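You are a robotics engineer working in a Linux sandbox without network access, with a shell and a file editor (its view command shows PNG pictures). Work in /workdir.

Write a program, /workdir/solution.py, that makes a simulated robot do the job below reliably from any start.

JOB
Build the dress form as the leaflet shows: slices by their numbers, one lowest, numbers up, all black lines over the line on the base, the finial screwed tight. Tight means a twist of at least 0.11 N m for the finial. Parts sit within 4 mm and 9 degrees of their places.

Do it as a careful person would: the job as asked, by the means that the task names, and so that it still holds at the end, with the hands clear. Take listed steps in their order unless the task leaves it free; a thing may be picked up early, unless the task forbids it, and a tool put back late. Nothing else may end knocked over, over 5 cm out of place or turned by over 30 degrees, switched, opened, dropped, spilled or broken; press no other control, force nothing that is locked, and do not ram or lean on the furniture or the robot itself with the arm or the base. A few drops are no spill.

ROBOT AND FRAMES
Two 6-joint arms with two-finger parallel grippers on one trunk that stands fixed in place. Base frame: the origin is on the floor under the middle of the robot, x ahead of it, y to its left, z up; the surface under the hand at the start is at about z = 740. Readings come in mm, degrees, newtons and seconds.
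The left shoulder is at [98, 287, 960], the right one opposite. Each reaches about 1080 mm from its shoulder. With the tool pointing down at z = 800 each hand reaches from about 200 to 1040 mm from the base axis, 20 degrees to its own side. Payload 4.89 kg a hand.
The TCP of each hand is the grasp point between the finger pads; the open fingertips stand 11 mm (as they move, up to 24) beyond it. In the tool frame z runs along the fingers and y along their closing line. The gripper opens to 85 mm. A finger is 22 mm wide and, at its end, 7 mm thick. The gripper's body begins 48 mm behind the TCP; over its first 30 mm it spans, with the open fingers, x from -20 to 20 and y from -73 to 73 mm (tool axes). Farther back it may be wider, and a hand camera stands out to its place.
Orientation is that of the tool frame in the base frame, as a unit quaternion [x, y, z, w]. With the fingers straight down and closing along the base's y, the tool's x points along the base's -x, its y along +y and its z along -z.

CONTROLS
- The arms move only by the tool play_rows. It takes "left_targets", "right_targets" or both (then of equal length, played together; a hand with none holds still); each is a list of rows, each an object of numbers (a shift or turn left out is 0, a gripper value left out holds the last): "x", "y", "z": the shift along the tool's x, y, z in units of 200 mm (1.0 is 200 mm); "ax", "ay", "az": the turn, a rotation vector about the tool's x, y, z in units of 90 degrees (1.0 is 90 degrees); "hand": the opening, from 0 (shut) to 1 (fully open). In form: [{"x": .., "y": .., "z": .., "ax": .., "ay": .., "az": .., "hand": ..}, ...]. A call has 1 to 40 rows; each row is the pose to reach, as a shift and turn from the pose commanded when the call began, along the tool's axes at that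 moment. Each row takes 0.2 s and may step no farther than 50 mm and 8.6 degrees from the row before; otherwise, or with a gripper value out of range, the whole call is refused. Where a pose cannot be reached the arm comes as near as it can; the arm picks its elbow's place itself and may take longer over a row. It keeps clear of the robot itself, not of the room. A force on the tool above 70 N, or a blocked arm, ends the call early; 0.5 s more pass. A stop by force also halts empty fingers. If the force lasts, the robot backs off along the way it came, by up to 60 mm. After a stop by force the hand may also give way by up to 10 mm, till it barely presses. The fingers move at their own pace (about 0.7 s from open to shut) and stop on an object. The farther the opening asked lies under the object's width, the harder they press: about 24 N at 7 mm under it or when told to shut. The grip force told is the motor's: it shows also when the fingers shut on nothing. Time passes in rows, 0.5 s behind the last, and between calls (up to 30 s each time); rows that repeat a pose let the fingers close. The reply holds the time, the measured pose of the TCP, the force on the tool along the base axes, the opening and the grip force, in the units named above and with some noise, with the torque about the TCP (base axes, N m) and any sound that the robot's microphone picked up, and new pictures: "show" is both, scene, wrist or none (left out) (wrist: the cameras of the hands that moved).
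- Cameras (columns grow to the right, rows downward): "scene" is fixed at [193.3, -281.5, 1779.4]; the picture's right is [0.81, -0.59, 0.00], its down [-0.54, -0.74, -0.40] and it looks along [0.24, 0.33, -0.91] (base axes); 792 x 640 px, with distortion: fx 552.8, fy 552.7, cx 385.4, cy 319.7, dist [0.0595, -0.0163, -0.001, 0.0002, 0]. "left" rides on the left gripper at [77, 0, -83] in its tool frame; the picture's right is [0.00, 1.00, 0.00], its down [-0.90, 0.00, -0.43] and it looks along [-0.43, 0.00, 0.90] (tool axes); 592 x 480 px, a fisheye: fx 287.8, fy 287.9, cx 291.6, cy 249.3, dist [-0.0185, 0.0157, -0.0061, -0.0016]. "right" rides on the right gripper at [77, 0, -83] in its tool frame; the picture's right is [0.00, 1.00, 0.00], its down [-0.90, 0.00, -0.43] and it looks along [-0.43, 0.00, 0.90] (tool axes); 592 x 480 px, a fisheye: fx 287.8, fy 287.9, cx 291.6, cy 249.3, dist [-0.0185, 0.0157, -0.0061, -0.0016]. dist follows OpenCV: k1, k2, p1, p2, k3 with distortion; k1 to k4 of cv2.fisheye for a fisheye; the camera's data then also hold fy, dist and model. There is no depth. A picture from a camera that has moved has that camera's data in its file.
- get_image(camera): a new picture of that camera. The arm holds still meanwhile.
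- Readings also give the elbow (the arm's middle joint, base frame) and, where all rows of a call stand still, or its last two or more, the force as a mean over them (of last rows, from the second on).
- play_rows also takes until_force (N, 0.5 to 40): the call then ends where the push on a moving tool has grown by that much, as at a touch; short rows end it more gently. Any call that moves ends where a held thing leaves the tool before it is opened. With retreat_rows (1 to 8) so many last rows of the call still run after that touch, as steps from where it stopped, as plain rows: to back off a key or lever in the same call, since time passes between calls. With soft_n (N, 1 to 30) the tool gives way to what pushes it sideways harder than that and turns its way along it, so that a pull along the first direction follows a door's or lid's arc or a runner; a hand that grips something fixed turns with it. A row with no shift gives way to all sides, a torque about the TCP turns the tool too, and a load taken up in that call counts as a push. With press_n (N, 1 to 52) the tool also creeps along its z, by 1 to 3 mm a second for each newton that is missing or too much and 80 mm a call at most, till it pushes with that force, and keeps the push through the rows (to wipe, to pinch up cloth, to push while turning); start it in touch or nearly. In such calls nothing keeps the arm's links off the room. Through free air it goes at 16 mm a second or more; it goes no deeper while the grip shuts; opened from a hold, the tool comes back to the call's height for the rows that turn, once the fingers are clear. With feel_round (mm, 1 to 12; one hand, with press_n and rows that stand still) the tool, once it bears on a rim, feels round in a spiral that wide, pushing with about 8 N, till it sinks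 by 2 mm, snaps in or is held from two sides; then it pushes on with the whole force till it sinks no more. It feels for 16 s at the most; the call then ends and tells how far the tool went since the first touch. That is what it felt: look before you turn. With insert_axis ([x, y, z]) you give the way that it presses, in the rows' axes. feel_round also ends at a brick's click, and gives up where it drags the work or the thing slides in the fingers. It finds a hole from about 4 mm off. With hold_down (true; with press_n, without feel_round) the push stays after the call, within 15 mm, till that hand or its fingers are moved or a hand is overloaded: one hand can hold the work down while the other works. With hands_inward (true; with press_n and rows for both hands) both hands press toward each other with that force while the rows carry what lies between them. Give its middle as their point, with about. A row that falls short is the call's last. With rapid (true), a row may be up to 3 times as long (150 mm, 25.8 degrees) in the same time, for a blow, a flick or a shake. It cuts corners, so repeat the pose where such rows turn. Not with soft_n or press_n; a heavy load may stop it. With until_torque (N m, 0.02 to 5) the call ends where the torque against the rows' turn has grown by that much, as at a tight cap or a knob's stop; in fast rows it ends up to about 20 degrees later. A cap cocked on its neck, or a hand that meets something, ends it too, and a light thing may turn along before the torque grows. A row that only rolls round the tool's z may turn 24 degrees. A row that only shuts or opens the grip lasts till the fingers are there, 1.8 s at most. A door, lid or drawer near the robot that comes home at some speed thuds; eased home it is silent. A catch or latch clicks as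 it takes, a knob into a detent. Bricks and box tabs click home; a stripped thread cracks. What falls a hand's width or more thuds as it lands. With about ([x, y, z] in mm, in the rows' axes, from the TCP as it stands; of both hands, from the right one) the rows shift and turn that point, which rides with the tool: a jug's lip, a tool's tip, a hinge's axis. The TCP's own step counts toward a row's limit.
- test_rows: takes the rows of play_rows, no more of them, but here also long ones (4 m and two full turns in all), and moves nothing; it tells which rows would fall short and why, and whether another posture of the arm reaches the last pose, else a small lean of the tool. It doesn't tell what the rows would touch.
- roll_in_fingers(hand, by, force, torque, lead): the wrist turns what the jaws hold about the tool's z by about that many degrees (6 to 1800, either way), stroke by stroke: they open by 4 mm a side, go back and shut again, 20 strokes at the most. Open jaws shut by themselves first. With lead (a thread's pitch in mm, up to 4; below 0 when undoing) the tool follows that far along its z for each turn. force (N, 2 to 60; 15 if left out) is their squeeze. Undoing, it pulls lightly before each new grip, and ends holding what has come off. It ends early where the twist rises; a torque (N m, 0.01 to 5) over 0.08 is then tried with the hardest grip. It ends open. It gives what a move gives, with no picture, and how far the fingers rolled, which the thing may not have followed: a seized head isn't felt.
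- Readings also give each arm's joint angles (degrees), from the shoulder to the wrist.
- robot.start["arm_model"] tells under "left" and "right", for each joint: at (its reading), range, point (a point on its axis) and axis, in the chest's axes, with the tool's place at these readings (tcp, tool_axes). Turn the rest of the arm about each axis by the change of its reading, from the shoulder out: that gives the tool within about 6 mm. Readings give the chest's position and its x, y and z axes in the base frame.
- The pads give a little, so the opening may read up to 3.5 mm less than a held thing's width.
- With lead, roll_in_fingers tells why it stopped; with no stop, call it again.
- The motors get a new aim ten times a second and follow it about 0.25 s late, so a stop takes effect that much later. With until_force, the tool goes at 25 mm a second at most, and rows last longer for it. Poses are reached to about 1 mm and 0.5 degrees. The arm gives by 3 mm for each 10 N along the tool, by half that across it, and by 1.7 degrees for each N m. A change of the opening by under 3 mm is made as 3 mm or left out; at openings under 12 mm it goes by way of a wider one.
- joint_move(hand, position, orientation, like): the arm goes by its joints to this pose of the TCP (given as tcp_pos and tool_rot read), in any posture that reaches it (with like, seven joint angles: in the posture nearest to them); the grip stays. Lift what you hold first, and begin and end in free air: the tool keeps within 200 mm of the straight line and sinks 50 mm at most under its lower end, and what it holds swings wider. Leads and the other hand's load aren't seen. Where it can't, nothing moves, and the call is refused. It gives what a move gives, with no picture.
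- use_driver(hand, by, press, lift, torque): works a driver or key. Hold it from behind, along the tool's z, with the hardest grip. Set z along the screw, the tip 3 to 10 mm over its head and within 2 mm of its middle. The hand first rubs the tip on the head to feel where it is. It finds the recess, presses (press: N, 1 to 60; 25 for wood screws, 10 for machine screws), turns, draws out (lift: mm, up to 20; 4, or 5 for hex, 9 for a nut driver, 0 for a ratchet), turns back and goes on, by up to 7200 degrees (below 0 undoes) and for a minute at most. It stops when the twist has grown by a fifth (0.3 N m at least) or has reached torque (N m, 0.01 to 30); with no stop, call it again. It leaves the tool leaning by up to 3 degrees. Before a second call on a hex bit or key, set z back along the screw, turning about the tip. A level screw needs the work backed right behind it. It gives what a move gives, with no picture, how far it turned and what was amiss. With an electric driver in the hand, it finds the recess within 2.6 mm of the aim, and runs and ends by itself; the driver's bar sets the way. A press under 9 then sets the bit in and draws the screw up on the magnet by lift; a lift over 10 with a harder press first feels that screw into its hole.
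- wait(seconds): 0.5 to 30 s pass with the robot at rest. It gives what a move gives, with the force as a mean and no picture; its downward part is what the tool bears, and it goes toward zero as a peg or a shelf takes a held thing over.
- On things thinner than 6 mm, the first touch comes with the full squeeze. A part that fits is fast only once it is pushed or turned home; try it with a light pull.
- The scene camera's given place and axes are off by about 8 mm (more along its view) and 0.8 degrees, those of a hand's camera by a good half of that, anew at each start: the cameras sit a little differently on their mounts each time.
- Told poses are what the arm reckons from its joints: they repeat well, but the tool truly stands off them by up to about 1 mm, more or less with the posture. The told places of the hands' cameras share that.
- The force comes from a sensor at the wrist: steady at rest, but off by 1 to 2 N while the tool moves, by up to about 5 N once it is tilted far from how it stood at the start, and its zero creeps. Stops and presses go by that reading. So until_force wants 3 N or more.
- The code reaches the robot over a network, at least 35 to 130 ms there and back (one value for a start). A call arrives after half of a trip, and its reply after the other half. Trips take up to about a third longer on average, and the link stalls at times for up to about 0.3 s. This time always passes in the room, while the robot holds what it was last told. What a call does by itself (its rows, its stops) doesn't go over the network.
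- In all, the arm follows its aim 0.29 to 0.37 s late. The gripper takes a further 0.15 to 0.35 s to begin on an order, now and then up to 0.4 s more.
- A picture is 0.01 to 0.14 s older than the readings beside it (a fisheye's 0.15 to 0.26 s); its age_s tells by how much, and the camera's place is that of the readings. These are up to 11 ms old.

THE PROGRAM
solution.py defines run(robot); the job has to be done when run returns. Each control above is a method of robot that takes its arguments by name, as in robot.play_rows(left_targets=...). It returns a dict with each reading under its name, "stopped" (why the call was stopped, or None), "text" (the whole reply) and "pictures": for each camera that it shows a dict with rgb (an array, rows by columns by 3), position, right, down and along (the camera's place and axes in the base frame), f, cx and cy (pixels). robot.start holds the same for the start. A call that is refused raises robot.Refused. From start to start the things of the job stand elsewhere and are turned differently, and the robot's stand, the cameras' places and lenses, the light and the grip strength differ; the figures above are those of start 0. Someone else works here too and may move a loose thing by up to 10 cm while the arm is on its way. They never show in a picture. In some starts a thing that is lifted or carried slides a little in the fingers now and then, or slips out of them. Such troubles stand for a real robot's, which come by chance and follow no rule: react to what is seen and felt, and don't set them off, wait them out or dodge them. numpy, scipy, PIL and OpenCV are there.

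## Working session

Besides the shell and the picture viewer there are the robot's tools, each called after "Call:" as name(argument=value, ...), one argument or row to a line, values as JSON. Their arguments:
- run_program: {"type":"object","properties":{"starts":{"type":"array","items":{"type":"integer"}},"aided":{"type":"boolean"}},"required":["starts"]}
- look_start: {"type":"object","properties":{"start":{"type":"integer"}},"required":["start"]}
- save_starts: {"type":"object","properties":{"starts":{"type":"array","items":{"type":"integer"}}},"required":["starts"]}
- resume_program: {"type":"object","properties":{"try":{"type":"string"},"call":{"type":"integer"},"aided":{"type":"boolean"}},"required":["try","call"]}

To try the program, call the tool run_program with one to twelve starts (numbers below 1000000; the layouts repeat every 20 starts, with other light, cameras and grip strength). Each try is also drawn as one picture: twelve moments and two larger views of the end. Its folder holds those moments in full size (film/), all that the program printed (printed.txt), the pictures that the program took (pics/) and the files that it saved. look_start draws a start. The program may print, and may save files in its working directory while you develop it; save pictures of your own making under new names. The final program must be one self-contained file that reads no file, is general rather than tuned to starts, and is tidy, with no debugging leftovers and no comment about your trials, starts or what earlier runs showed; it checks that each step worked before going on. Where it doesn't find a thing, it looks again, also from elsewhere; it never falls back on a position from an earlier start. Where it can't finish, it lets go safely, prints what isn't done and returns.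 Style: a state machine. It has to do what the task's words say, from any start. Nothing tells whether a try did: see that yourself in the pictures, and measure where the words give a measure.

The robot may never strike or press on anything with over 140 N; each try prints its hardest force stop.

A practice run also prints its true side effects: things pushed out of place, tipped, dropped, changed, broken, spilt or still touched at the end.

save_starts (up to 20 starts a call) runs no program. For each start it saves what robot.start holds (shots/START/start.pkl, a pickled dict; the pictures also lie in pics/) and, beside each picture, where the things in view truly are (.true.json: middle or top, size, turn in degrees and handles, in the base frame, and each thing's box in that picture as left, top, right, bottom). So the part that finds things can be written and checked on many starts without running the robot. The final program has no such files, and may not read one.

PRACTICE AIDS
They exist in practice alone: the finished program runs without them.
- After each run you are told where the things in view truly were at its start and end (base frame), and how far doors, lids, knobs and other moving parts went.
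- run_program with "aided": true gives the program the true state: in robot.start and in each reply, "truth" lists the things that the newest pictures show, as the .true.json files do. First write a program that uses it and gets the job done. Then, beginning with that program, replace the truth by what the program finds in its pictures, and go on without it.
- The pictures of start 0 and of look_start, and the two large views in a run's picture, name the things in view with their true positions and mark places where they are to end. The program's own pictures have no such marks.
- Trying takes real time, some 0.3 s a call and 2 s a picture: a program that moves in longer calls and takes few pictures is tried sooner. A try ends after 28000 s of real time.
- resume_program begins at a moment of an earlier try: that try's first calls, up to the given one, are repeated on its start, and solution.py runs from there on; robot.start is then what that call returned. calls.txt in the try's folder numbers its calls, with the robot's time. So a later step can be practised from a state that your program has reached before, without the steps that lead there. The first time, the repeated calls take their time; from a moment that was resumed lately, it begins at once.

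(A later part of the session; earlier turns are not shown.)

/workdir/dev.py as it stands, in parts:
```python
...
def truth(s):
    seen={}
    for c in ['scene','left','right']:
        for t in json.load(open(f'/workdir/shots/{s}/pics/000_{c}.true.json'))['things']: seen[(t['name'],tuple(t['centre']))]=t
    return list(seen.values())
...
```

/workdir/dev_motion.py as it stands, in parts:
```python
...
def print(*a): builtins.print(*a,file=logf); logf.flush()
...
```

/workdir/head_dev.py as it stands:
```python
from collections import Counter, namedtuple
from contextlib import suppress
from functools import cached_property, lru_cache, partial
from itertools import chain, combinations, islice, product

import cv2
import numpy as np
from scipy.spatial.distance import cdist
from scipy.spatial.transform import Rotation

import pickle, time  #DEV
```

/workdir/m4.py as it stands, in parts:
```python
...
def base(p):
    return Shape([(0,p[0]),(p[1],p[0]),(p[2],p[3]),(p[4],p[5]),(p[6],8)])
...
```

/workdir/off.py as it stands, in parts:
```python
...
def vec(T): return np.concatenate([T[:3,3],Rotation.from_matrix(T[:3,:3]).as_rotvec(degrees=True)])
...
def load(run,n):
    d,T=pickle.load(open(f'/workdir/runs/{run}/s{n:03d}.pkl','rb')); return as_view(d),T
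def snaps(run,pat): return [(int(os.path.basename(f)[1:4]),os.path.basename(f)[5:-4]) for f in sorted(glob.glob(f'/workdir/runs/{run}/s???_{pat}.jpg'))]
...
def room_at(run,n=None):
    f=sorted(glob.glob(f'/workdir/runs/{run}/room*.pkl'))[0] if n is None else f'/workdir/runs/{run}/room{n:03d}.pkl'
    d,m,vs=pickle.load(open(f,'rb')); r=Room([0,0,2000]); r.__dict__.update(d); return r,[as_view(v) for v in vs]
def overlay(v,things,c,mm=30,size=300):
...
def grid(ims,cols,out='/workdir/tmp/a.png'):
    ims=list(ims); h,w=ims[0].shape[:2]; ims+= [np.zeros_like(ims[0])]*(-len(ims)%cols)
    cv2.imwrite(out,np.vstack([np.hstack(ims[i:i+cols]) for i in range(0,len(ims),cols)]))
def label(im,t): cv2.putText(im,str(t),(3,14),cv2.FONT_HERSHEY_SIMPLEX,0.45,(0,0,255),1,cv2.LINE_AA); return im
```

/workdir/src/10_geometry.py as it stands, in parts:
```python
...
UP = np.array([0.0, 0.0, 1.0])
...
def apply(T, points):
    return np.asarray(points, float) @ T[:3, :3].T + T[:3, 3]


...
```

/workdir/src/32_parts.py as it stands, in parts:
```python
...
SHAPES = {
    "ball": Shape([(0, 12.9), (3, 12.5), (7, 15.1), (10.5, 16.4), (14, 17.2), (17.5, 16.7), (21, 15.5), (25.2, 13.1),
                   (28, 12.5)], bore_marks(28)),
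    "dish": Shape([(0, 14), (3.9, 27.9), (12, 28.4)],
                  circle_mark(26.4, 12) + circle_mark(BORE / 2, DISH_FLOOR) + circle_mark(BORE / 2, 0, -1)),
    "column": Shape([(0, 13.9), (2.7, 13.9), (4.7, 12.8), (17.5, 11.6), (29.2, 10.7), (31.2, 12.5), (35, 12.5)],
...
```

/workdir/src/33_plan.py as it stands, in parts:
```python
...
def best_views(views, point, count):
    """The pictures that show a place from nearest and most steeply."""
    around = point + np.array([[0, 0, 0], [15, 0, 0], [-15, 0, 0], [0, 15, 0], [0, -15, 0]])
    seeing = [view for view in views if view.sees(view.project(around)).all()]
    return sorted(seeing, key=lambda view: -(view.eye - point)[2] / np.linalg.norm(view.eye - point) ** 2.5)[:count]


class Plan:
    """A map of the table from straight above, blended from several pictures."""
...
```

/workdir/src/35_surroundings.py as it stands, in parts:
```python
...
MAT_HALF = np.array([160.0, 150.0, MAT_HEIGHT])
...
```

```bash
cd /workdir; F='s/stopped in row/ST/; s/(right hand): //; s/the force on the tool changed by as much as was asked/force/'; grep -v "nb\|try " runs/011_start1/log.txt | awk '/== ball thread/{p=1} p' | cut -c1-300 | sed "$F" | head -9; sed -n '250,272p;290,332p' runs/011_start1/log.txt | cut -c1-280 | sed "$F"; grep "try ball" runs/011_start1/log.txt; cat > t19.py <<'E'
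from off import *
r,vs=room_at('011_start1'); print(vec(r.loose['ball']))
v,T=load('011_start1',2)
grid([overlay(v,[(SHAPES['ball'],T)],T[:3,3],45)]+[overlay(x,[(SHAPES['ball'],r.loose['ball'])],r.loose['ball'][:3,3],45) for x in best_views(vs,r.loose['ball'][:3,3],3)]+[overlay(x,[],(394,-305,760),45) for x in best_views(vs,np.array((394,-305,760.)),2)],6)
print([ (t['name'],t['centre']) for t in truth(1) if 'ball' in t['name']])
E
python3 t19.py
```

```text
== ball thread 173.8 cpu 32
r 7 {'until_force': 3} [ 493.79  -87.63 1029.78] err [-0.09  0.33 -0.18 -0.   -0.16  0.01] F [-1.6  0.3  1.6] w 33.8 24.1 t 175.9  
r 14 {'until_force': 6} [ 493.79  -87.63 1003.21] err [ 0.01  0.73  0.19 -0.   -0.16  0.01] F [-1.2  0.4  1.7] w 33.8 23.9 t 179.4  
== ball lower 179.4 cpu 32
r 39 {'until_force': 7} [495.1 -86.  814.9] err [0. 0. 0. 0. 0. 0.] F [-5.2 -4.  -1.6] w 33.8 24.1 t 188.2 ST 39 the arm was blocked (forearm on something outside); the co 
TROUBLE ST 39 the arm was blocked (forearm on something outside); the commanded pose is now the measured one
== ball recover 188.2 cpu 32
r 2  [495.1 -86.  814.9] err [ 0.1   0.    0.6   0.04  0.03 -0.12] F [-3.73 -2.17 -0.44] w 33.8 23.5 t 189.3  
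r 21  [ 495.1   -86.   1048.33] err [ 1.   -0.2  -0.63 -0.11  0.04 -0.11] F [-1.4  0.3  0.5] w 33.8 23.6 t 194.2  
rel [  0.17  -0.14 271.62   0.02   0.02  -0.06]
== ball thread 312.0 cpu 36
r 6 {'until_force': 3} [ 494.72  -87.99 1029.5 ] err [-0.02 -0.01 -0.4   0.05  0.02  0.04] F [-1.7  0.4  1.4] w 33.8 23.3 t 313.9  
r 14 {'until_force': 6} [ 494.72  -87.99 1002.98] err [-0.32  0.79 -0.28  0.05  0.02  0.04] F [-2.   1.3  1.8] w 33.8 23.7 t 317.4  
== ball lower 317.4 cpu 36
r 39 {'until_force': 7} [494.72 -87.99 816.1 ] err [ 1.28  1.29  0.    0.45 -0.52 -0.08] F [-2.7  1.   0.7] w 33.8 23.5 t 326.1 ST 38 force; the 
CAUGHT at 52.4
r 1 {'press_n': 5, 'feel_round': 3, 'insert_axis': [-0.8020981562541165, -0.0019277497598674475, 0.5971891086704529]} [495.5 -88.2 810.9] err [ 0.    0.    0.    0.45 -0.52 -0.08] F [-3.48 -1.44  3.24] w 33.5 24.8 t 329.8 ST 1 the arm was blocked (forear
r 4 {'until_force': 7} [495.5 -88.2 812.2] err [ 0.9   0.4   0.    0.6  -0.93 -0.15] F [-2.1 -0.4  1. ] w 33.5 23.3 t 330.9 ST 3 force; the  
CAUGHT at 48.5
r 1 {'press_n': 5, 'feel_round': 3, 'insert_axis': [-0.8020981562541165, -0.0019277497598674475, 0.5971891086704529]} [495.3 -89.8 807.3] err [ 0.    0.    0.    0.7  -0.57 -0.69] F [-3.94 -5.36  2.7 ] w 33.8 23.7 t 333.6 ST 1 the arm was blocked; the co
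r 3 {'until_force': 7} [495.3 -89.8 800.7] err [ 0.7   0.6   0.    0.83 -0.8  -0.77] F [-2.   0.5  0.1] w 33.8 23.2 t 334.8 ST 3 force; the  
CAUGHT at 37.0
r 1 {'press_n': 5, 'feel_round': 3, 'insert_axis': [-0.8020981562541165, -0.0019277497598674475, 0.5971891086704529]} [495.5 -88.4 805.5] err [ 0.    0.    0.    0.59 -0.6  -0.59] F [-1.99  1.07  0.99] w 33.8 23.4 t 336.1 ST 1 the arm was blocked; the co
r 16 {'until_force': 4} [496.  -88.1 804.4] err [0. 0. 0. 0. 0. 0.] F [-1.9  0.4  1.1] w 33.8 23.6 t 337.4 ST 4 the arm was blocked; the commanded pose is now the measured 
TROUBLE ST 4 the arm was blocked; the commanded pose is now the measured one
== ball recover 337.4 cpu 37
r 2  [496.  -88.1 804.4] err [0.2 0.  0.  0.  0.  0. ] F [-1.88  0.47  1.04] w 33.8 23.5 t 338.5  
r 22  [ 496.   -88.1 1048.5] err [-0.6   0.3  -0.2  -0.11  0.04 -0.11] F [-1.7  0.2  1. ] w 33.8 23.9 t 343.6  
== ball set_down 343.6 cpu 37
r 16  [358.69 -87.8  808.58] err [ 0.11 -0.1  -0.28 -0.16  0.1   0.09] F [-1.5  0.7  1.3] w 33.8 23.8 t 348.0  
hold [-4.46 -0.19  3.67  0.25  3.21 -0.11] 0.54 0.17
   snap 19
== ball align 363.8 cpu 38
r 10  [ 501.81  -30.48 1046.1 ] err [-0.11 -0.02 -0.2  -0.05  0.06 -0.12] F [-2.   0.4  0.6] w 33.8 24.1 t 366.6  
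hold [-0.56  0.54  2.81 -0.21  1.85  0.04] 0.59 0.38
   snap 21
rod [-1.51  0.62 -0.  ] [0.16 0.14 0.16 0.13 0.12 0.15 0.12]
   snap 22
== ball find_form 366.6 cpu 38
r 5  [ 501.78  -30.49 1116.04] err [-0.58  0.29 -0.24 -0.1   0.12 -0.12] F [-1.6  0.3  0.7] w 33.8 23.7 t 368.5  
r 17  [ 340. -320. 1220.] err [-1.1  -0.3  -0.5   0.11 -0.46  0.23] F [-0.2  0.4 -0.3] w 33.8 24.0 t 372.8  
l 16  [ 379.78  -96.08 1183.4 ] err [-2.38 -0.22 -1.5  -0.   -0.23 -0.23] F [-0.3  1.2  0.8] w 85.3 0.1 t 376.7  
l 12  [ 535.48  -22.8  1189.78] err [-1.38 -0.1  -0.68  0.02  0.1   0.2 ] F [-0.6  0.4  1.9] w 85.3 0.0 t 379.9  
l 11  [ 450.87  -22.8  1189.78] err [-0.77  0.5  -0.38  0.16 -0.05 -0.09] F [-0.4  0.1 -0.4] w 85.3 0.0 t 382.9  
l 23  [ 484.62  -21.94 1191.21] err [-0.72 -0.76 -0.31  0.1   0.02 -0.04] F [-0.4 -0.7  1. ] w 85.3 0.0 t 388.4  
l 8  [ 493.18  -21.76 1191.6 ] err [-0.18  0.16  0.    0.11 -0.24 -0.09] F [-0.7  0.4 -0.2] w 85.3 0.0 t 390.7  
base [ 496.99 -101.28  740.      0.      0.    -59.5 ] 0.23
l 15  [ 444.79 -101.28 1014.2 ] err [-0.69 -0.22  0.3   0.11  0.23 -0.34] F [0.  0.7 2. ] w 85.3 0.1 t 394.7  
l 16  [ 531.28  -41.89 1010.57] err [-0.38 -0.11 -0.57 -0.28 -0.24 -0.17] F [-0.8  0.8  2.4] w 85.3 0.1 t 398.8  
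l 11  [ 462.71  -41.89 1010.57] err [ 0.09  0.09  0.53  0.16 -0.05 -0.09] F [-0.1  0.1  0.5] w 85.3 0.0 t 401.8  
l 23  [ 490.1   -66.88 1074.05] err [-0.2   0.38 -0.25 -0.05 -0.04 -0.04] F [-0.1 -0.1  1.1] w 85.3 0.0 t 407.6  
l 12  [ 496.99  -73.18 1017.71] err [-0.59 -0.12 -0.11 -0.06  0.08  0.08] F [0.4 0.9 1.2] w 85.3 0.0 t 410.7  
base [ 496.91 -101.12  740.      0.      0.    -59.5 ] 0.47
== ball align 410.7 cpu 39
l 17  [ 340.  440. 1220.] err [-0.6  -0.7   0.2   0.11  0.11  0.  ] F [ 0.2 -0.6  1.1] w 85.3 0.1 t 415.3  
r 18  [ 485.27  -36.19 1043.58] err [-0.47 -0.51 -0.38  0.03 -0.24 -0.01] F [-1.2  0.6  1. ] w 33.8 23.3 t 419.6  
hold [ 0.11 -0.12  0.01  0.   -0.01  0.  ] 0.53 0.53
   snap 23
rod [-1.49 -0.74  0.  ] [0.33 0.34 0.41 0.36 0.26 0.21 0.17]
   snap 24
r 8  [ 494.84  -91.17 1035.57] err [ 0.26 -0.53 -0.07 -0.04 -0.17 -0.05] F [-0.9  1.   1. ] w 33.8 23.2 t 422.1  
rel [  0.59   0.21 271.74   0.16  -0.07  -0.05]
== ball thread 422.1 cpu 40
r 6 {'until_force': 3} [ 494.92  -91.33 1029.6 ] err [-0.52 -0.17 -0.2   0.16 -0.14 -0.11] F [-0.6  1.   1.1] w 33.8 23.5 t 424.0  
r 14 {'until_force': 6} [ 494.92  -91.33 1002.99] err [-0.02 -0.47 -0.29 -0.03 -0.12 -0.03] F [-0.8  0.9  1. ] w 33.8 22.9 t 427.6  
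== ball lower 427.6 cpu 40
r 39 {'until_force': 7} [494.92 -91.33 832.3 ] err [ 0.18 -0.77  0.    0.16 -0.14 -0.11] F [-0.9  1.1  0.5] w 33.8 23.3 t 435.3 ST 34 force; the 
CAUGHT at 68.5
r 1 {'press_n': 5, 'feel_round': 3, 'insert_axis': [-0.8005743165528117, -0.0027664912094535845, 0.5992270940156037]} [495.2 -91.8 804.1] err [ 0.    0.    0.    0.05 -0.19  0.01] F [ 2.41 -1.02  2.62] w 33.5 23.3 t 448.0  
r 3 {'until_force': 7} [495.2  -91.8  793.77] err [-0.4   0.    0.43  0.05 -0.19  0.01] F [ 2.  -0.5  2.1] w 33.5 23.1 t 449.3  
r 9 {'until_force': 4} [495.2 -91.8 787.7] err [-0.7   0.1   0.   -0.03 -0.12 -0.03] F [-0.9  0.7  2.1] w 33.5 22.7 t 451.3 ST 7 force; the  
seated at 3.9
== ball release 451.3 cpu 40
r 1  [495.2 -91.8 787.7] err [-0.7   0.1   0.   -0.03 -0.12 -0.03] F [-1.08  0.87  1.43] w 48.2 0.0 t 452.6  
r 5  [485.15 -36.67 829.65] err [-1.05  0.37  0.05 -0.03 -0.12 -0.03] F [-0.8  0.8  0.8] w 48.2 0.1 t 454.3  
try ball [224.59 121.56 757.  ] 0.29 66
try ball [557.42 281.87 757.  ] 0.35 7
try ball [ 582.62 -332.96  757.  ] 0.31 0
try ball [273.01  15.56 757.  ] 0.08 0
try ball [250.01  48.56 757.  ] 0.16 76
try ball [249.01  97.56 757.  ] 0.15 0
try ball [248.01 235.56 757.  ] 0.15 23
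try ball [247.01 -42.44 757.  ] 0.13 72
try ball [ 394.33 -305.33  757.  ] 0.49 0
try ball [556.66 282.92 757.  ] 0.27 2
try ball [ 582.49 -333.34  757.  ] 0.28 0
try ball [618.22 494.3  757.  ] 0.17 72
[241.01 120.56 750.57   0.11 -65.28   0.2 ]
[('stem ball', [395.0, -305.0, 762.0])]
```

View /workdir/tmp/a.png

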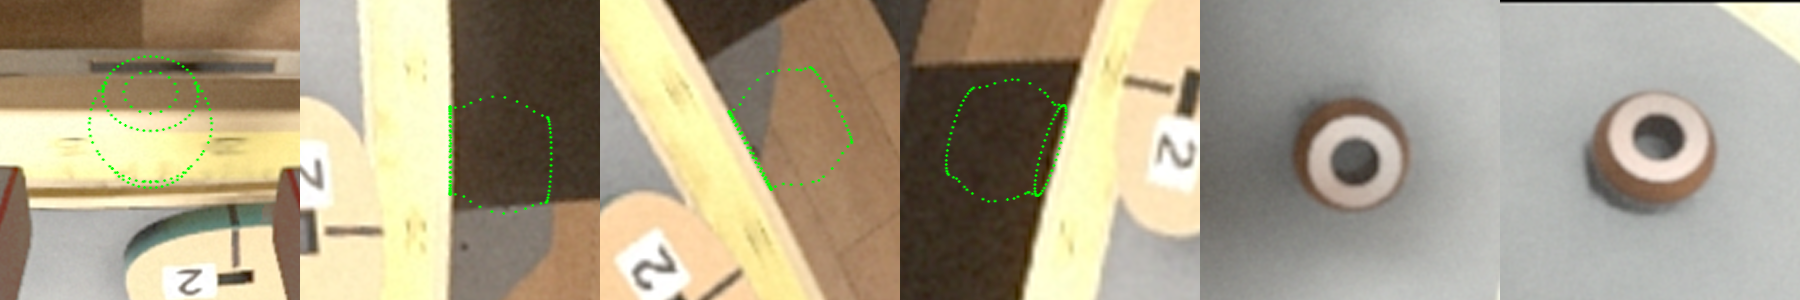

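```bash
cd /workdir; F='s/stopped in row/ST/; s/(right hand): //; s/(left hand): //; s/the force on the tool changed by as much as was asked/force/'; awk '/== dish plan/{p=1} p' runs/011_start18/log.txt | grep -v "try " | cut -c1-250 | sed "$F" | awk '/== dish (search)/{s=1} /== dish plan/{s=0} !s' | sed -n '1,14p;78,200p' | head -75; cat > t19.py <<'E'
from off import *
run='011_start18'
r,vs=room_at(run); print(vec(r.loose['dish']),vec(r.loose['slice 12']))
ims=[]
for n,t in snaps(run,'dish*')[:1]+snaps(run,'dish*')[-3:]:
    v,T=load(run,n); ims.append(label(overlay(v,[(SHAPES['dish'],T),(SHAPES['slice 12'],r.loose['slice 12'])],T[:3,3],90,450),f'{n}{t}'))
grid(ims,4)
print([ (t['name'],t['centre'],t['tilt']) for t in truth(18)])
E
python3 t19.py
```

```text
== dish plan 112.0 cpu 19
grasp left [437.22 210.75 740.     0.     0.   148.98] tool az -111 lean 55 direct 79
== dish approach 112.0 cpu 19
r 14  [ 340. -320. 1220.] err [-0.4   0.1   0.    0.11  0.11  0.  ] F [ 0.   0.4 -0.5] w 48.7 0.1 t 116.1  
l 15  [439.94 217.83 807.29] err [-0.04  0.77 -0.59  0.13  0.15 -0.01] F [-0.4  1.6  1.2] w 79.2 0.2 t 119.8  
seen [ 2.49  1.89 -0.    0.    0.   -0.11] 0.44 True
   snap 6
  nb slice 2 0.64
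  nb slice 5 0.51
  nb slice 12 0.12
  nb neck 0.68
moved slice 12
== dish plan 134.1 cpu 21
grasp left [434.11 210.41 740.     0.     0.   148.86] tool az -131 lean 55 direct 79
   snap 18
  nb slice 7 0.65
  nb slice 2 0.65
  nb slice 5 0.51
  nb neck 0.66
  nb slice 12 0.12
moved slice 12
== dish plan 229.5 cpu 31
grasp left [434.43 210.11 740.     0.     0.   148.82] tool az -131 lean 55 direct 79
== dish approach 229.5 cpu 31
l 8  [439.42 215.82 807.29] err [-0.32  0.58  0.11  0.26 -0.06  0.21] F [-2.2  1.5  1.2] w 79.2 0.1 t 233.3  
seen [ 0.91  0.2  -0.    0.    0.   -0.08] 0.45 True
   snap 20
  nb slice 7 0.64
  nb slice 2 0.65
  nb slice 5 0.53
  nb neck 0.67
  nb slice 12 0.14
== dish grip 233.3 cpu 31
l 10 {'until_force': 4} [438.59 216.11 764.5 ] err [ 0.11 -0.41 -0.    0.18 -0.04  0.14] F [-1.9  1.2  2.2] w 79.2 0.1 t 236.3 ST 10 force; the  
l 1  [438.59 216.11 764.5 ] err [ 0.11 -0.41  0.1   0.13 -0.07  0.05] F [-1.78  1.19  2.11] w 79.2 0.0 t 237.2  
l 4  [438.55 216.11 807.29] err [ 0.25 -0.21  0.41  0.04  0.17 -0.2 ] F [-1.6  1.3  0.6] w 79.2 0.0 t 238.7  
== dish plan 250.1 cpu 32
grasp left [436.02 210.1  740.     0.     0.   137.08] tool az -103 lean 55 direct 68
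== dish approach 250.1 cpu 32
l 8  [437.72 217.5  807.29] err [ 0.18 -0.2  -0.19  0.17  0.17  0.09] F [-0.1  1.3  0.4] w 68.4 0.1 t 252.9  
seen [ 0.73  0.69  0.    0.    0.   -0.06] 0.4 True
   snap 22
  nb slice 2 0.64
  nb slice 5 0.51
  nb neck 0.68
  nb slice 12 0.14
moved slice 12
== dish plan 265.1 cpu 33
grasp left [435.01 210.09 740.     0.     0.   137.02] tool az -103 lean 55 direct 68
== dish approach 265.1 cpu 34
l 8  [436.72 217.49 807.29] err [ 0.18  0.01  0.71  0.14 -0.12 -0.06] F [-0.4  1.2  1. ] w 68.4 0.0 t 268.8  
seen [ 0.54  0.44 -0.    0.    0.   -0.02] 0.42 True
   snap 24
  nb slice 2 0.64
  nb slice 5 0.51
  nb neck 0.69
  nb slice 12 0.51
== dish grip 268.8 cpu 34
l 10 {'until_force': 4} [436.1  217.53 766.8 ] err [-0.1   0.17  0.    0.04 -0.   -0.08] F [0.2 1.5 2.3] w 68.4 0.4 t 271.7 ST 10 force; the  
l 1  [436.1  217.53 766.8 ] err [-0.2   0.07  0.    0.18 -0.02 -0.08] F [0.18 1.66 1.99] w 68.4 0.5 t 272.6  
l 4  [436.02 217.54 807.29] err [-0.12  0.06  0.21 -0.09  0.09  0.14] F [-0.8  1.3  0.8] w 68.4 0.0 t 274.1  
[437.22 210.75 740.     0.     0.   148.98] [318.18  85.77 740.     0.     0.   174.19]
[('dress form base', [436.0, -52.0, 875.0], 0), ('stem ball', [356.0, -225.0, 762.0], 0), ('pin dish', [434.0, 210.0, 754.0], 0), ('stem column', [518.0, 167.0, 765.0], 0), ('hip plate', [442.0, -191.0, 752.0], 0), ('body slice', [396.0, -479.0, 752.0], 14), ('body slice', [265.0, 249.0, 754.0], 0), ('body slice', [279.0, -225.0, 754.0], 0), ('body slice', [370.0, 319.0, 754.0], 0), ('body slice', [415.0, 71.0, 754.0], 0), ('body slice', [285.0, -456.0, 754.0], 0), ('body slice', [289.0, 351.0, 754.0], 0), ('body slice', [353.0, -324.0, 754.0], 0), ('body slice', [352.0, 221.0, 754.0], 0), ('body slice', [273.0, -325.0, 754.0], 0), ('body slice',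 [488.0, 342.0, 754.0], 0)]
```

View /workdir/tmp/a.png

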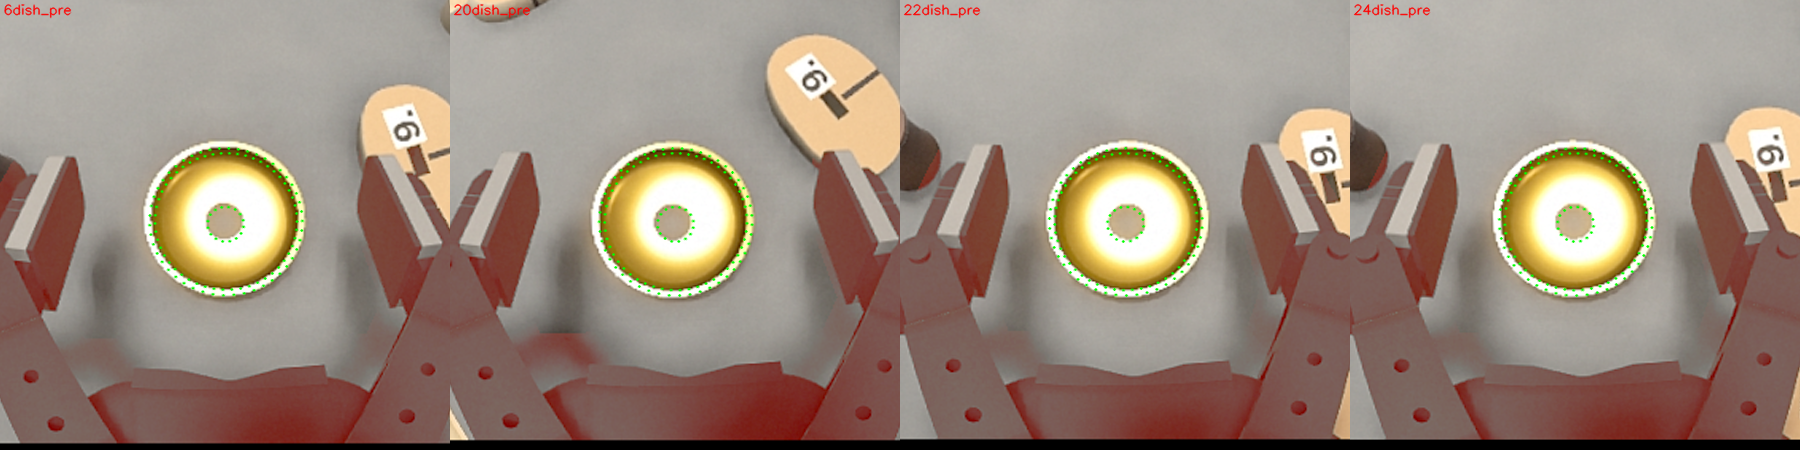

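```bash
cd /workdir; ls runs/*/room001.pkl; cat > t20.py <<'E'
from off import *
ims=[]
for f in sorted(glob.glob('runs/*/room001.pkl')):
    run=f.split('/')[1]; r,vs=room_at(run,1)
    plan=Plan(vs,r.base[:3,3]+(-60,0,8),(260,580),2.0)
    im=np.clip(np.exp(plan.tones)-12,0,255).astype(np.uint8)[:,:,::-1].copy()
    for M in r.mats:
        c=apply(M,np.array([[1,1,0],[1,-1,0],[-1,-1,0],[-1,1,0]])*MAT_HALF)
        p=((c-plan.grid[0,0])[:,[1,0]]/2).astype(np.int32); cv2.polylines(im,[p],True,(0,255,0),1)
    print(run,r.base[:2,3],[ (vec(M)-[*r.base[:3,3],0,0,0])[[0,1,5]] for M in r.mats],round(r.wall-r.base[1,3]),vec(r.leaflet)-[*r.base[:3,3],0,0,0])
    ims.append(label(im[::-1,::-1].copy(),run))
grid(ims,3)
E
python3 t20.py
```

```text
runs/009_start0/room001.pkl
runs/009_start1/room001.pkl
runs/009_start11/room001.pkl
runs/009_start15/room001.pkl
runs/011_start1/room001.pkl
runs/011_start10/room001.pkl
runs/011_start12/room001.pkl
runs/011_start13/room001.pkl
runs/011_start17/room001.pkl
runs/011_start18/room001.pkl
runs/011_start19/room001.pkl
runs/011_start5/room001.pkl
runs/011_start6/room001.pkl
009_start0 [507.18  42.69] [array([ -67.62, -274.32,    3.14]), array([-62.22, 272.71,  -0.02])] -594 [162.87 -57.35   0.     2.33 -60.4    4.  ]
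009_start1 [492.8  -96.37] [array([ -52.89, -295.12,    4.1 ]), array([-71.42, 257.2 ,   1.84])] -609 [190.48  55.05   0.    -6.61 -59.73 -11.46]
009_start11 [489.1  -21.79] [array([-44.59, 286.94,  -0.02]), array([ -48.06, -260.63,    4.66])] -577 [196.11  34.85   0.     1.65 -60.26   2.84]
009_start15 [457.47 -28.5 ] [array([ -15.26, -315.1 ,   -0.11]), array([-12.71, 243.52,  -0.07])] -628 [201.72 -91.01   0.     2.56 -59.99   4.43]
011_start1 [492.89 -96.07] [array([ -53.17, -295.19,    4.15]), array([-71.43, 256.79,   1.87])] -609 [190.2   54.57   0.    -6.68 -59.83 -11.56]
011_start10 [ 570.87 -116.77] [array([ -89.88, -247.  ,   -5.24]), array([-65.92, 291.51,  -3.32])] -585 [155.54 111.56   0.     1.73 -59.82   3.  ]
011_start12 [531.53 -79.75] [array([ -36.03, -245.71,   -0.02]), array([-41.54, 287.89,  -2.04])] -574 [191.16  39.37   0.    -4.12 -60.02  -7.11]
011_start13 [677.42 -21.28] [array([-78.47, 255.79,  -4.68]), array([ -82.27, -304.26,   -0.06])] -630 [137.46 -40.57   0.     2.93 -59.86   5.09]
011_start17 [679.08 -17.79] [array([-16.97, 267.05,   3.04]), array([ -33.93, -256.13,    0.08])] -588 [177.27  10.82   0.     0.04 -60.48   0.07]
011_start18 [436.79 -52.12] [array([ -41.53, -273.31,   -0.05]), array([ -41.53, -273.31,   -0.05])] -602 [220.14  23.12   0.     2.83 -59.79   4.92]
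011_start19 [479.4 -55.7] [array([ -38.51, -287.73,   -0.05]), array([-27.82, 282.46,   3.27])] -592 [205.04 -62.56   0.     3.1  -58.8    5.49]
011_start5 [432.9  -73.64] [array([ -24.14, -274.2 ,   -0.64]), array([-46.58, 299.95,   0.51])] -577 [187.06 -16.23   0.    -1.63 -60.01  -2.82]
011_start6 [715.5  -64.15] [array([-22.44, 287.29,  -1.62]), array([ -31.77, -283.63,   -1.59])] -588 [207.02 121.03   0.    -5.61 -59.8   -9.72]
```

View /workdir/tmp/a.png

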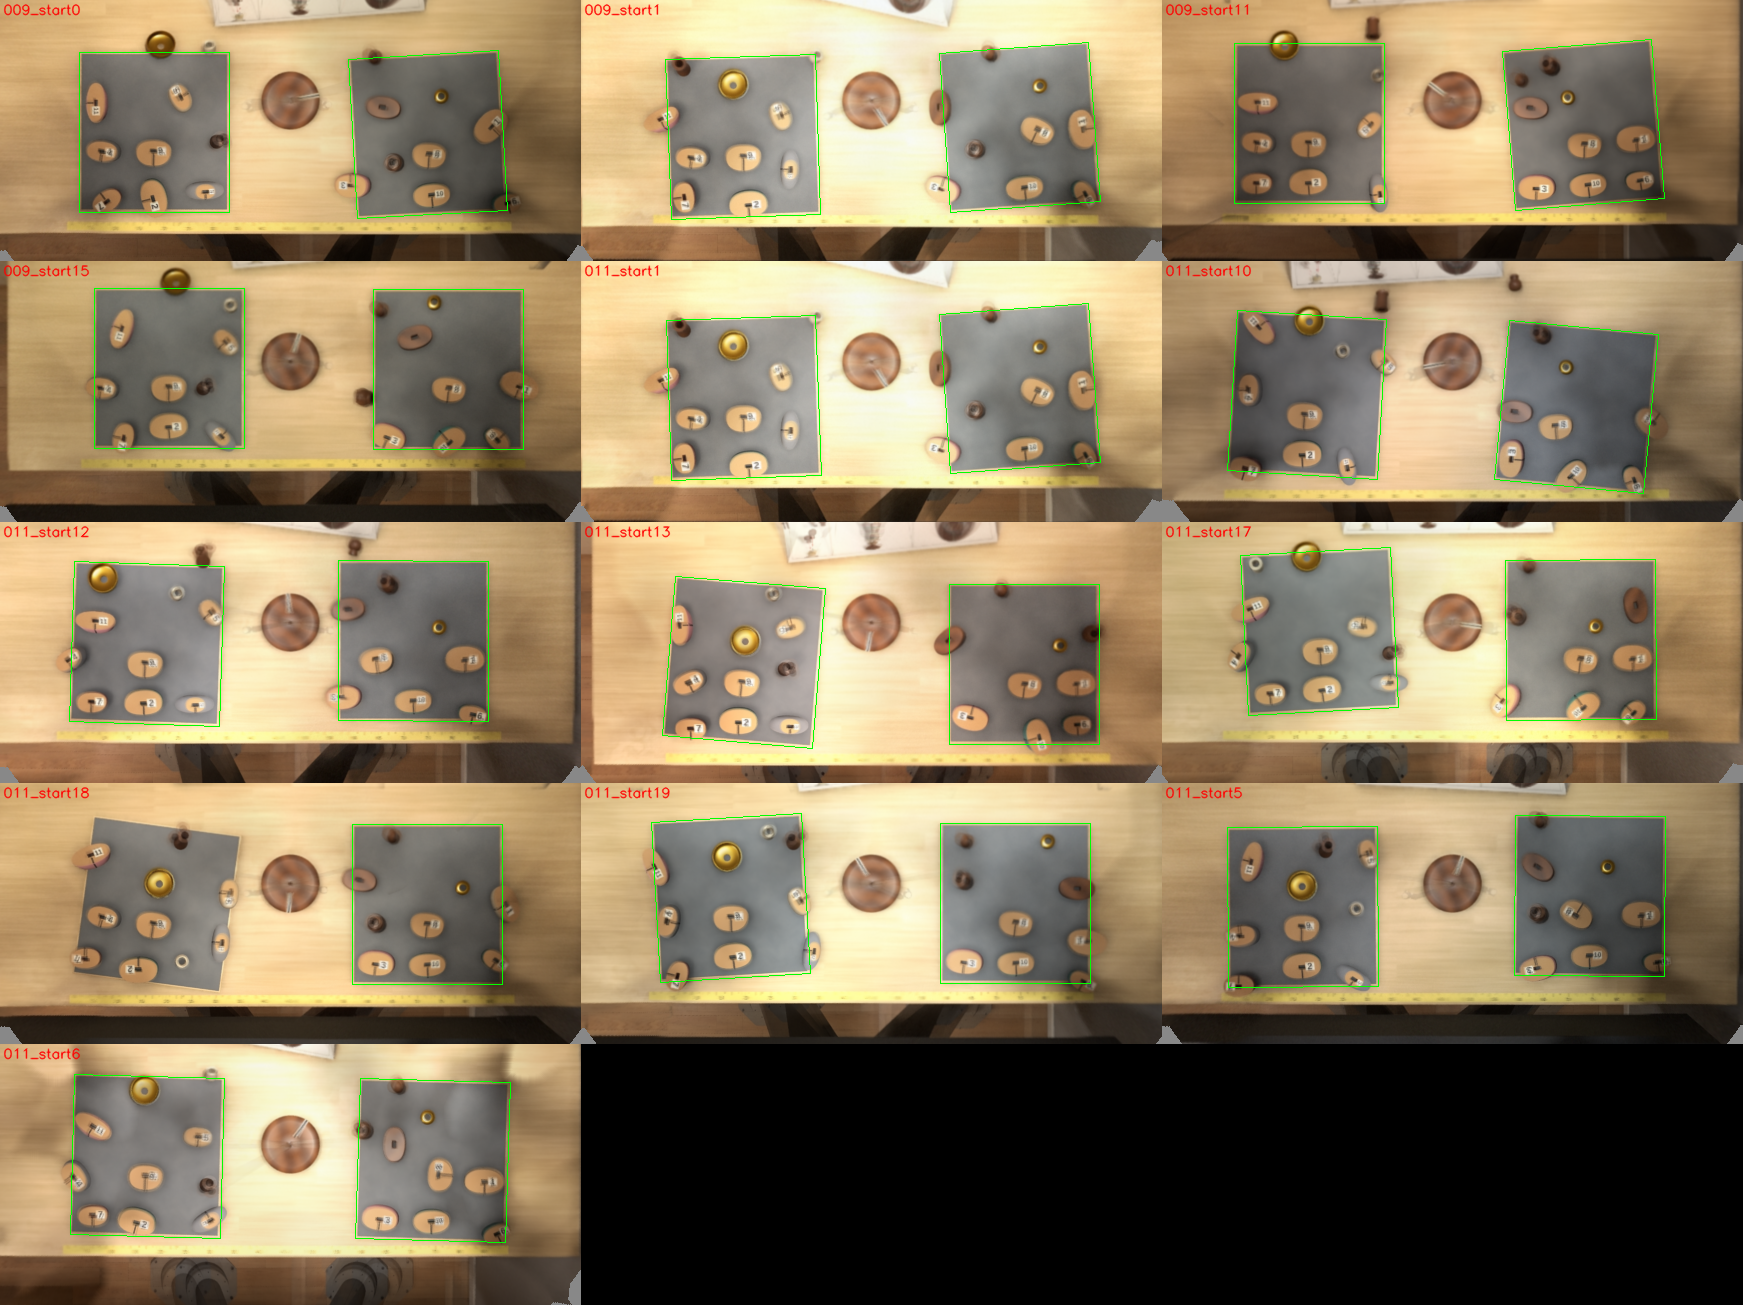

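```bash
cd /workdir; for s in 6 10 12 13 17; do echo "## $s"; awk '/== neck plan/{p=1} /== finial plan/{p=0} p' runs/011_start$s/log.txt | grep -A1 "^hold\|^built\|^seen" | grep -v "^--" | paste - - | cut -c1-150 | head -24; done; cat > t19.py <<'E'
from off import *
ims=[]
for run,pat,k in (('011_start6','neck_held',4),('011_start10','neck_held',4),('011_start13','cap_held',4),('011_start17','cap_held',2),('011_start17','cap_built',2),('011_start12','cap_built',1),('011_start12','neck_held',1)):
  for n,t in snaps(run,pat)[:k]:
    v,T=load(run,n); ims.append(label(overlay(v,[(SHAPES[pat.split('_')[0]],T)],T[:3,3]+6*UP,24,300),f'{run[9:]} {n}{t}'))
grid(ims,6)
E
python3 t19.py
```

```text
## 6
seen [ 0.41  0.07  0.13 -0.13 -0.87  0.06] 0.63 False	   snap 80
hold [ 0.13  0.19 -0.01 -0.    0.    0.  ] 0.46 0.46	   snap 81
seen [-0.77 -0.67  0.   -0.    0.   -0.05] 0.6 True	   snap 82
hold [-3.95  0.14 -2.49 -0.44 11.23  0.51] 0.68 0.56	   snap 83
hold [-0.35  0.11 -0.   -0.    0.   -0.  ] 0.55 0.55	   snap 84
seen [-1.63 -3.13  0.   -0.    0.   -0.05] 0.58 True	   snap 85
hold [-3.71  0.3  -2.93 -0.5  11.11  0.58] 0.68 0.58	   snap 86
hold [-0.19 -0.04 -0.    0.    0.   -0.  ] 0.56 0.56	   snap 87
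seen [-1.61 -2.42  0.    0.   -0.    0.  ] 0.6 True	   snap 88
hold [-3.99  0.34 -2.95 -0.54 11.19  0.65] 0.67 0.56	   snap 89
hold [-0.34 -0.21 -0.01  0.    0.   -0.  ] 0.55 0.55	   snap 90
seen [-1.49 -2.49  0.   -0.    0.   -0.02] 0.59 True	   snap 91
hold [-3.64  0.01 -3.11 -0.22 11.19  0.28] 0.68 0.6	   snap 92
hold [-0.31  0.1  -0.   -0.    0.   -0.  ] 0.56 0.56	   snap 93
seen [-1.25 -2.48  0.   -0.    0.   -0.01] 0.6 True	   snap 94
hold [-3.61  0.26 -2.55 -0.47 10.98  0.56] 0.66 0.53	   snap 95
hold [ 0.06  0.2  -0.01 -0.    0.   -0.  ] 0.56 0.56	   snap 96
seen [-1.88 -1.83  0.   -0.    0.   -0.04] 0.59 True	   snap 97
hold [-3.83  0.32 -2.6  -0.47 11.16  0.55] 0.69 0.59	   snap 98
hold [ 0.14 -0.1  -0.01  0.    0.   -0.  ] 0.55 0.55	   snap 99
seen [-1.5  -2.64  0.    0.    0.   -0.01] 0.58 True	   snap 100
hold [-3.32  0.17 -2.38 -0.43 11.04  0.51] 0.68 0.57	   snap 101
hold [-0.37  0.02 -0.   -0.    0.   -0.  ] 0.56 0.56	   snap 102
seen [-1.45 -2.44  0.   -0.    0.    0.01] 0.58 True	   snap 103
## 10
seen [-0.8  -0.51  0.    0.    0.    0.  ] 0.65 True	   snap 98
hold [-2.72 -0.   -2.24 -0.18  7.66  0.16] 0.74 0.64	   snap 99
hold [ 0.86  0.26 -0.01 -0.    0.   -0.  ] 0.56 0.56	   snap 100
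seen [-0.72  0.42  0.    0.    0.   -0.01] 0.55 True	   snap 101
hold [-2.13  0.02 -1.87 -0.05  8.76  0.05] 0.7 0.59	   snap 102
hold [ 0.04 -0.07 -0.01  0.    0.    0.  ] 0.48 0.48	   snap 103
seen [-1.43 -1.38  0.   -0.    0.   -0.02] 0.52 True	   snap 104
hold [-2.65  0.07 -2.98 -0.06  9.12  0.07] 0.71 0.61	   snap 105
hold [ 2.33 -0.09 -0.01  0.    0.   -0.  ] 0.49 0.49	   snap 106
seen [-2.25 -1.44  0.    0.    0.   -0.03] 0.53 True	   snap 107
hold [-0.78  0.02 -0.   -0.    0.    0.  ] 0.62 0.62	   snap 108
built [ 0.1  -0.26  0.    0.01 -0.01 -0.  ] 0.57 [0.31]	   snap 110
seen [-0.13 -0.83 -0.    0.    0.   -0.  ] 0.69 True	   snap 111
hold [-0.97 -0.03 -2.49  0.04  5.5  -0.01] 0.77 0.68	   snap 112
hold [ 0.35  0.08  0.03  0.    0.   -0.  ] 0.69 0.69	   snap 113
seen [-0.07 -0.48  0.   -0.    0.   -0.01] 0.73 True	   snap 114
hold [-1.74 -0.02 -1.87  0.02  5.74 -0.01] 0.76 0.65	   snap 115
hold [-0.01  0.17  0.03  0.    0.   -0.  ] 0.67 0.67	   snap 116
seen [-0.4  -0.7   0.    0.   -0.   -0.01] 0.72 True	   snap 117
hold [ 0.26  0.08 -5.41 -0.06  3.41  0.02] 0.7 0.49	   snap 118
built [-0.39 -0.88 -0.02 -0.    0.    0.  ] 0.51 [0.26]	   snap 120
## 12
seen [ 0.8  -0.17  0.    0.    0.   -0.  ] 0.6 True	   snap 72
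hold [-0.45  0.73 -0.01 -0.    0.    0.  ] 0.67 0.67	   snap 73
built [-0.29  0.17  0.    0.   -0.01  0.  ] 0.56 [0.31]	   snap 75
seen [-0.4  -0.22  0.    0.    0.    0.  ] 0.62 True	   snap 76
hold [-0.78  0.44  0.   -0.   -0.   -0.  ] 0.69 0.69	   snap 77
built [-0.45  0.21 -0.01 -0.   -0.   -0.  ] 0.56 [0.41]	   snap 79
## 13
seen [-0.02  0.07  0.    0.    0.   -0.  ] 0.62 True	   snap 92
hold [-2.04 -0.16  0.02  0.    0.    0.  ] 0.6 0.6	   snap 93
built [-0.46 -0.97 -0.01  0.01 -0.01  0.  ] 0.44 [0.27]	   snap 95
seen [ 0.24 -0.35  0.    0.    0.   -0.  ] 0.53 True	   snap 96
hold [-2.16  0.28 -2.31 -0.18  6.76  0.12] 0.72 0.61	   snap 97
hold [ 0.22 -0.02  0.02 -0.    0.   -0.  ] 0.63 0.63	   snap 98
seen [-0.73 -1.04  0.    0.   -0.   -0.01] 0.68 True	   snap 99
hold [-1.75  0.57 -2.29 -0.37  5.21  0.2 ] 0.7 0.61	   snap 100
hold [ 0.33 -0.27  0.01 -0.    0.   -0.  ] 0.63 0.63	   snap 101
seen [-0.98  0.13  0.   -0.    0.   -0.  ] 0.69 True	   snap 102
hold [-1.58  0.38 -3.05 -0.37  5.68  0.23] 0.72 0.61	   snap 103
hold [ 0.53  0.14  0.01  0.    0.   -0.  ] 0.67 0.67	   snap 104
seen [-0.44  0.37  0.    0.   -0.   -0.  ] 0.68 True	   snap 105
hold [-1.95  0.25 -2.65 -0.1   5.58  0.06] 0.7 0.6	   snap 106
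hold [ 0.18  0.11  0.01 -0.    0.   -0.  ] 0.64 0.64	   snap 107
seen [-0.68  0.28  0.   -0.    0.   -0.  ] 0.69 True	   snap 108
hold [-1.62  0.32 -2.99 -0.27  5.81  0.18] 0.72 0.61	   snap 109
hold [ 0.34  0.03  0.02 -0.    0.   -0.  ] 0.66 0.66	   snap 110
seen [-0.92  0.33  0.   -0.   -0.   -0.  ] 0.69 True	   snap 111
hold [-1.5   0.15 -3.44 -0.14  5.93  0.08] 0.72 0.61	   snap 112
hold [ 0.43  0.41  0.01 -0.    0.   -0.  ] 0.65 0.65	   snap 113
seen [-0.87  0.43 -0.   -0.    0.   -0.  ] 0.68 True	   snap 114
hold [-1.21  0.13 -2.98 -0.21  5.78  0.13] 0.71 0.61	   snap 115
hold [ 0.09  0.03  0.01 -0.    0.   -0.  ] 0.64 0.64	   snap 116
## 17
seen [ 0.39 -0.65  0.    0.    0.   -0.  ] 0.61 True	   snap 82
hold [-0.62 -0.14 -0.01  0.   -0.    0.  ] 0.61 0.61	   snap 83
built [ 0.24  0.55  0.01  0.01 -0.   -0.  ] 0.57 [0.29]	   snap 85
seen [-0.46 -0.35 -0.    0.    0.   -0.  ] 0.59 True	   snap 86
hold [-1.29  0.28 -1.09 -0.16  5.63  0.11] 0.72 0.63	   snap 87
hold [ 0.17  0.14  0.02 -0.    0.   -0.  ] 0.64 0.64	   snap 88
seen [-0.15 -0.09  0.   -0.   -0.   -0.01] 0.69 True	   snap 89
seen [ 0.64 -0.47  0.    0.    0.   -0.01] 0.66 True	   snap 91
hold [ 0.41  0.36 -0.    0.    0.    0.  ] 0.66 0.66	   snap 92
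built [ 0.23 -0.66 -0.01 -0.    0.    0.  ] 0.24 [0.35]	   snap 94
built [-0.06  0.03 -0.   -0.    0.    0.  ] 0.36 [0.41]	   snap 95
built [-0.57  0.1   0.   -0.    0.    0.  ] 0.35 [0.41]	   snap 97
built [ 0.02  0.01 -0.   -0.    0.    0.  ] 0.35 [0.39]	   snap 99
built [ 0.02  0.15 -0.   -0.    0.    0.  ] 0.33 [0.42]	   snap 101
built [-0.36 -0.07 -0.   -0.    0.    0.  ] 0.34 [0.4]	   snap 103
built [-0.16  0.13 -0.   -0.   -0.    0.  ] 0.35 [0.41]	   snap 105
built [-0.09 -0.01 -0.   -0.   -0.    0.  ] 0.34 [0.4]	   snap 107
built [ 0.15  0.17 -0.   -0.    0.    0.  ] 0.34 [0.41]	   snap 109
built [-0.39 -0.07 -0.   -0.    0.   -0.  ] 0.35 [0.4]	   snap 111
built [-0.43 -0.15 -0.    0.    0.    0.  ] 0.36 [0.39]	   snap 113
```

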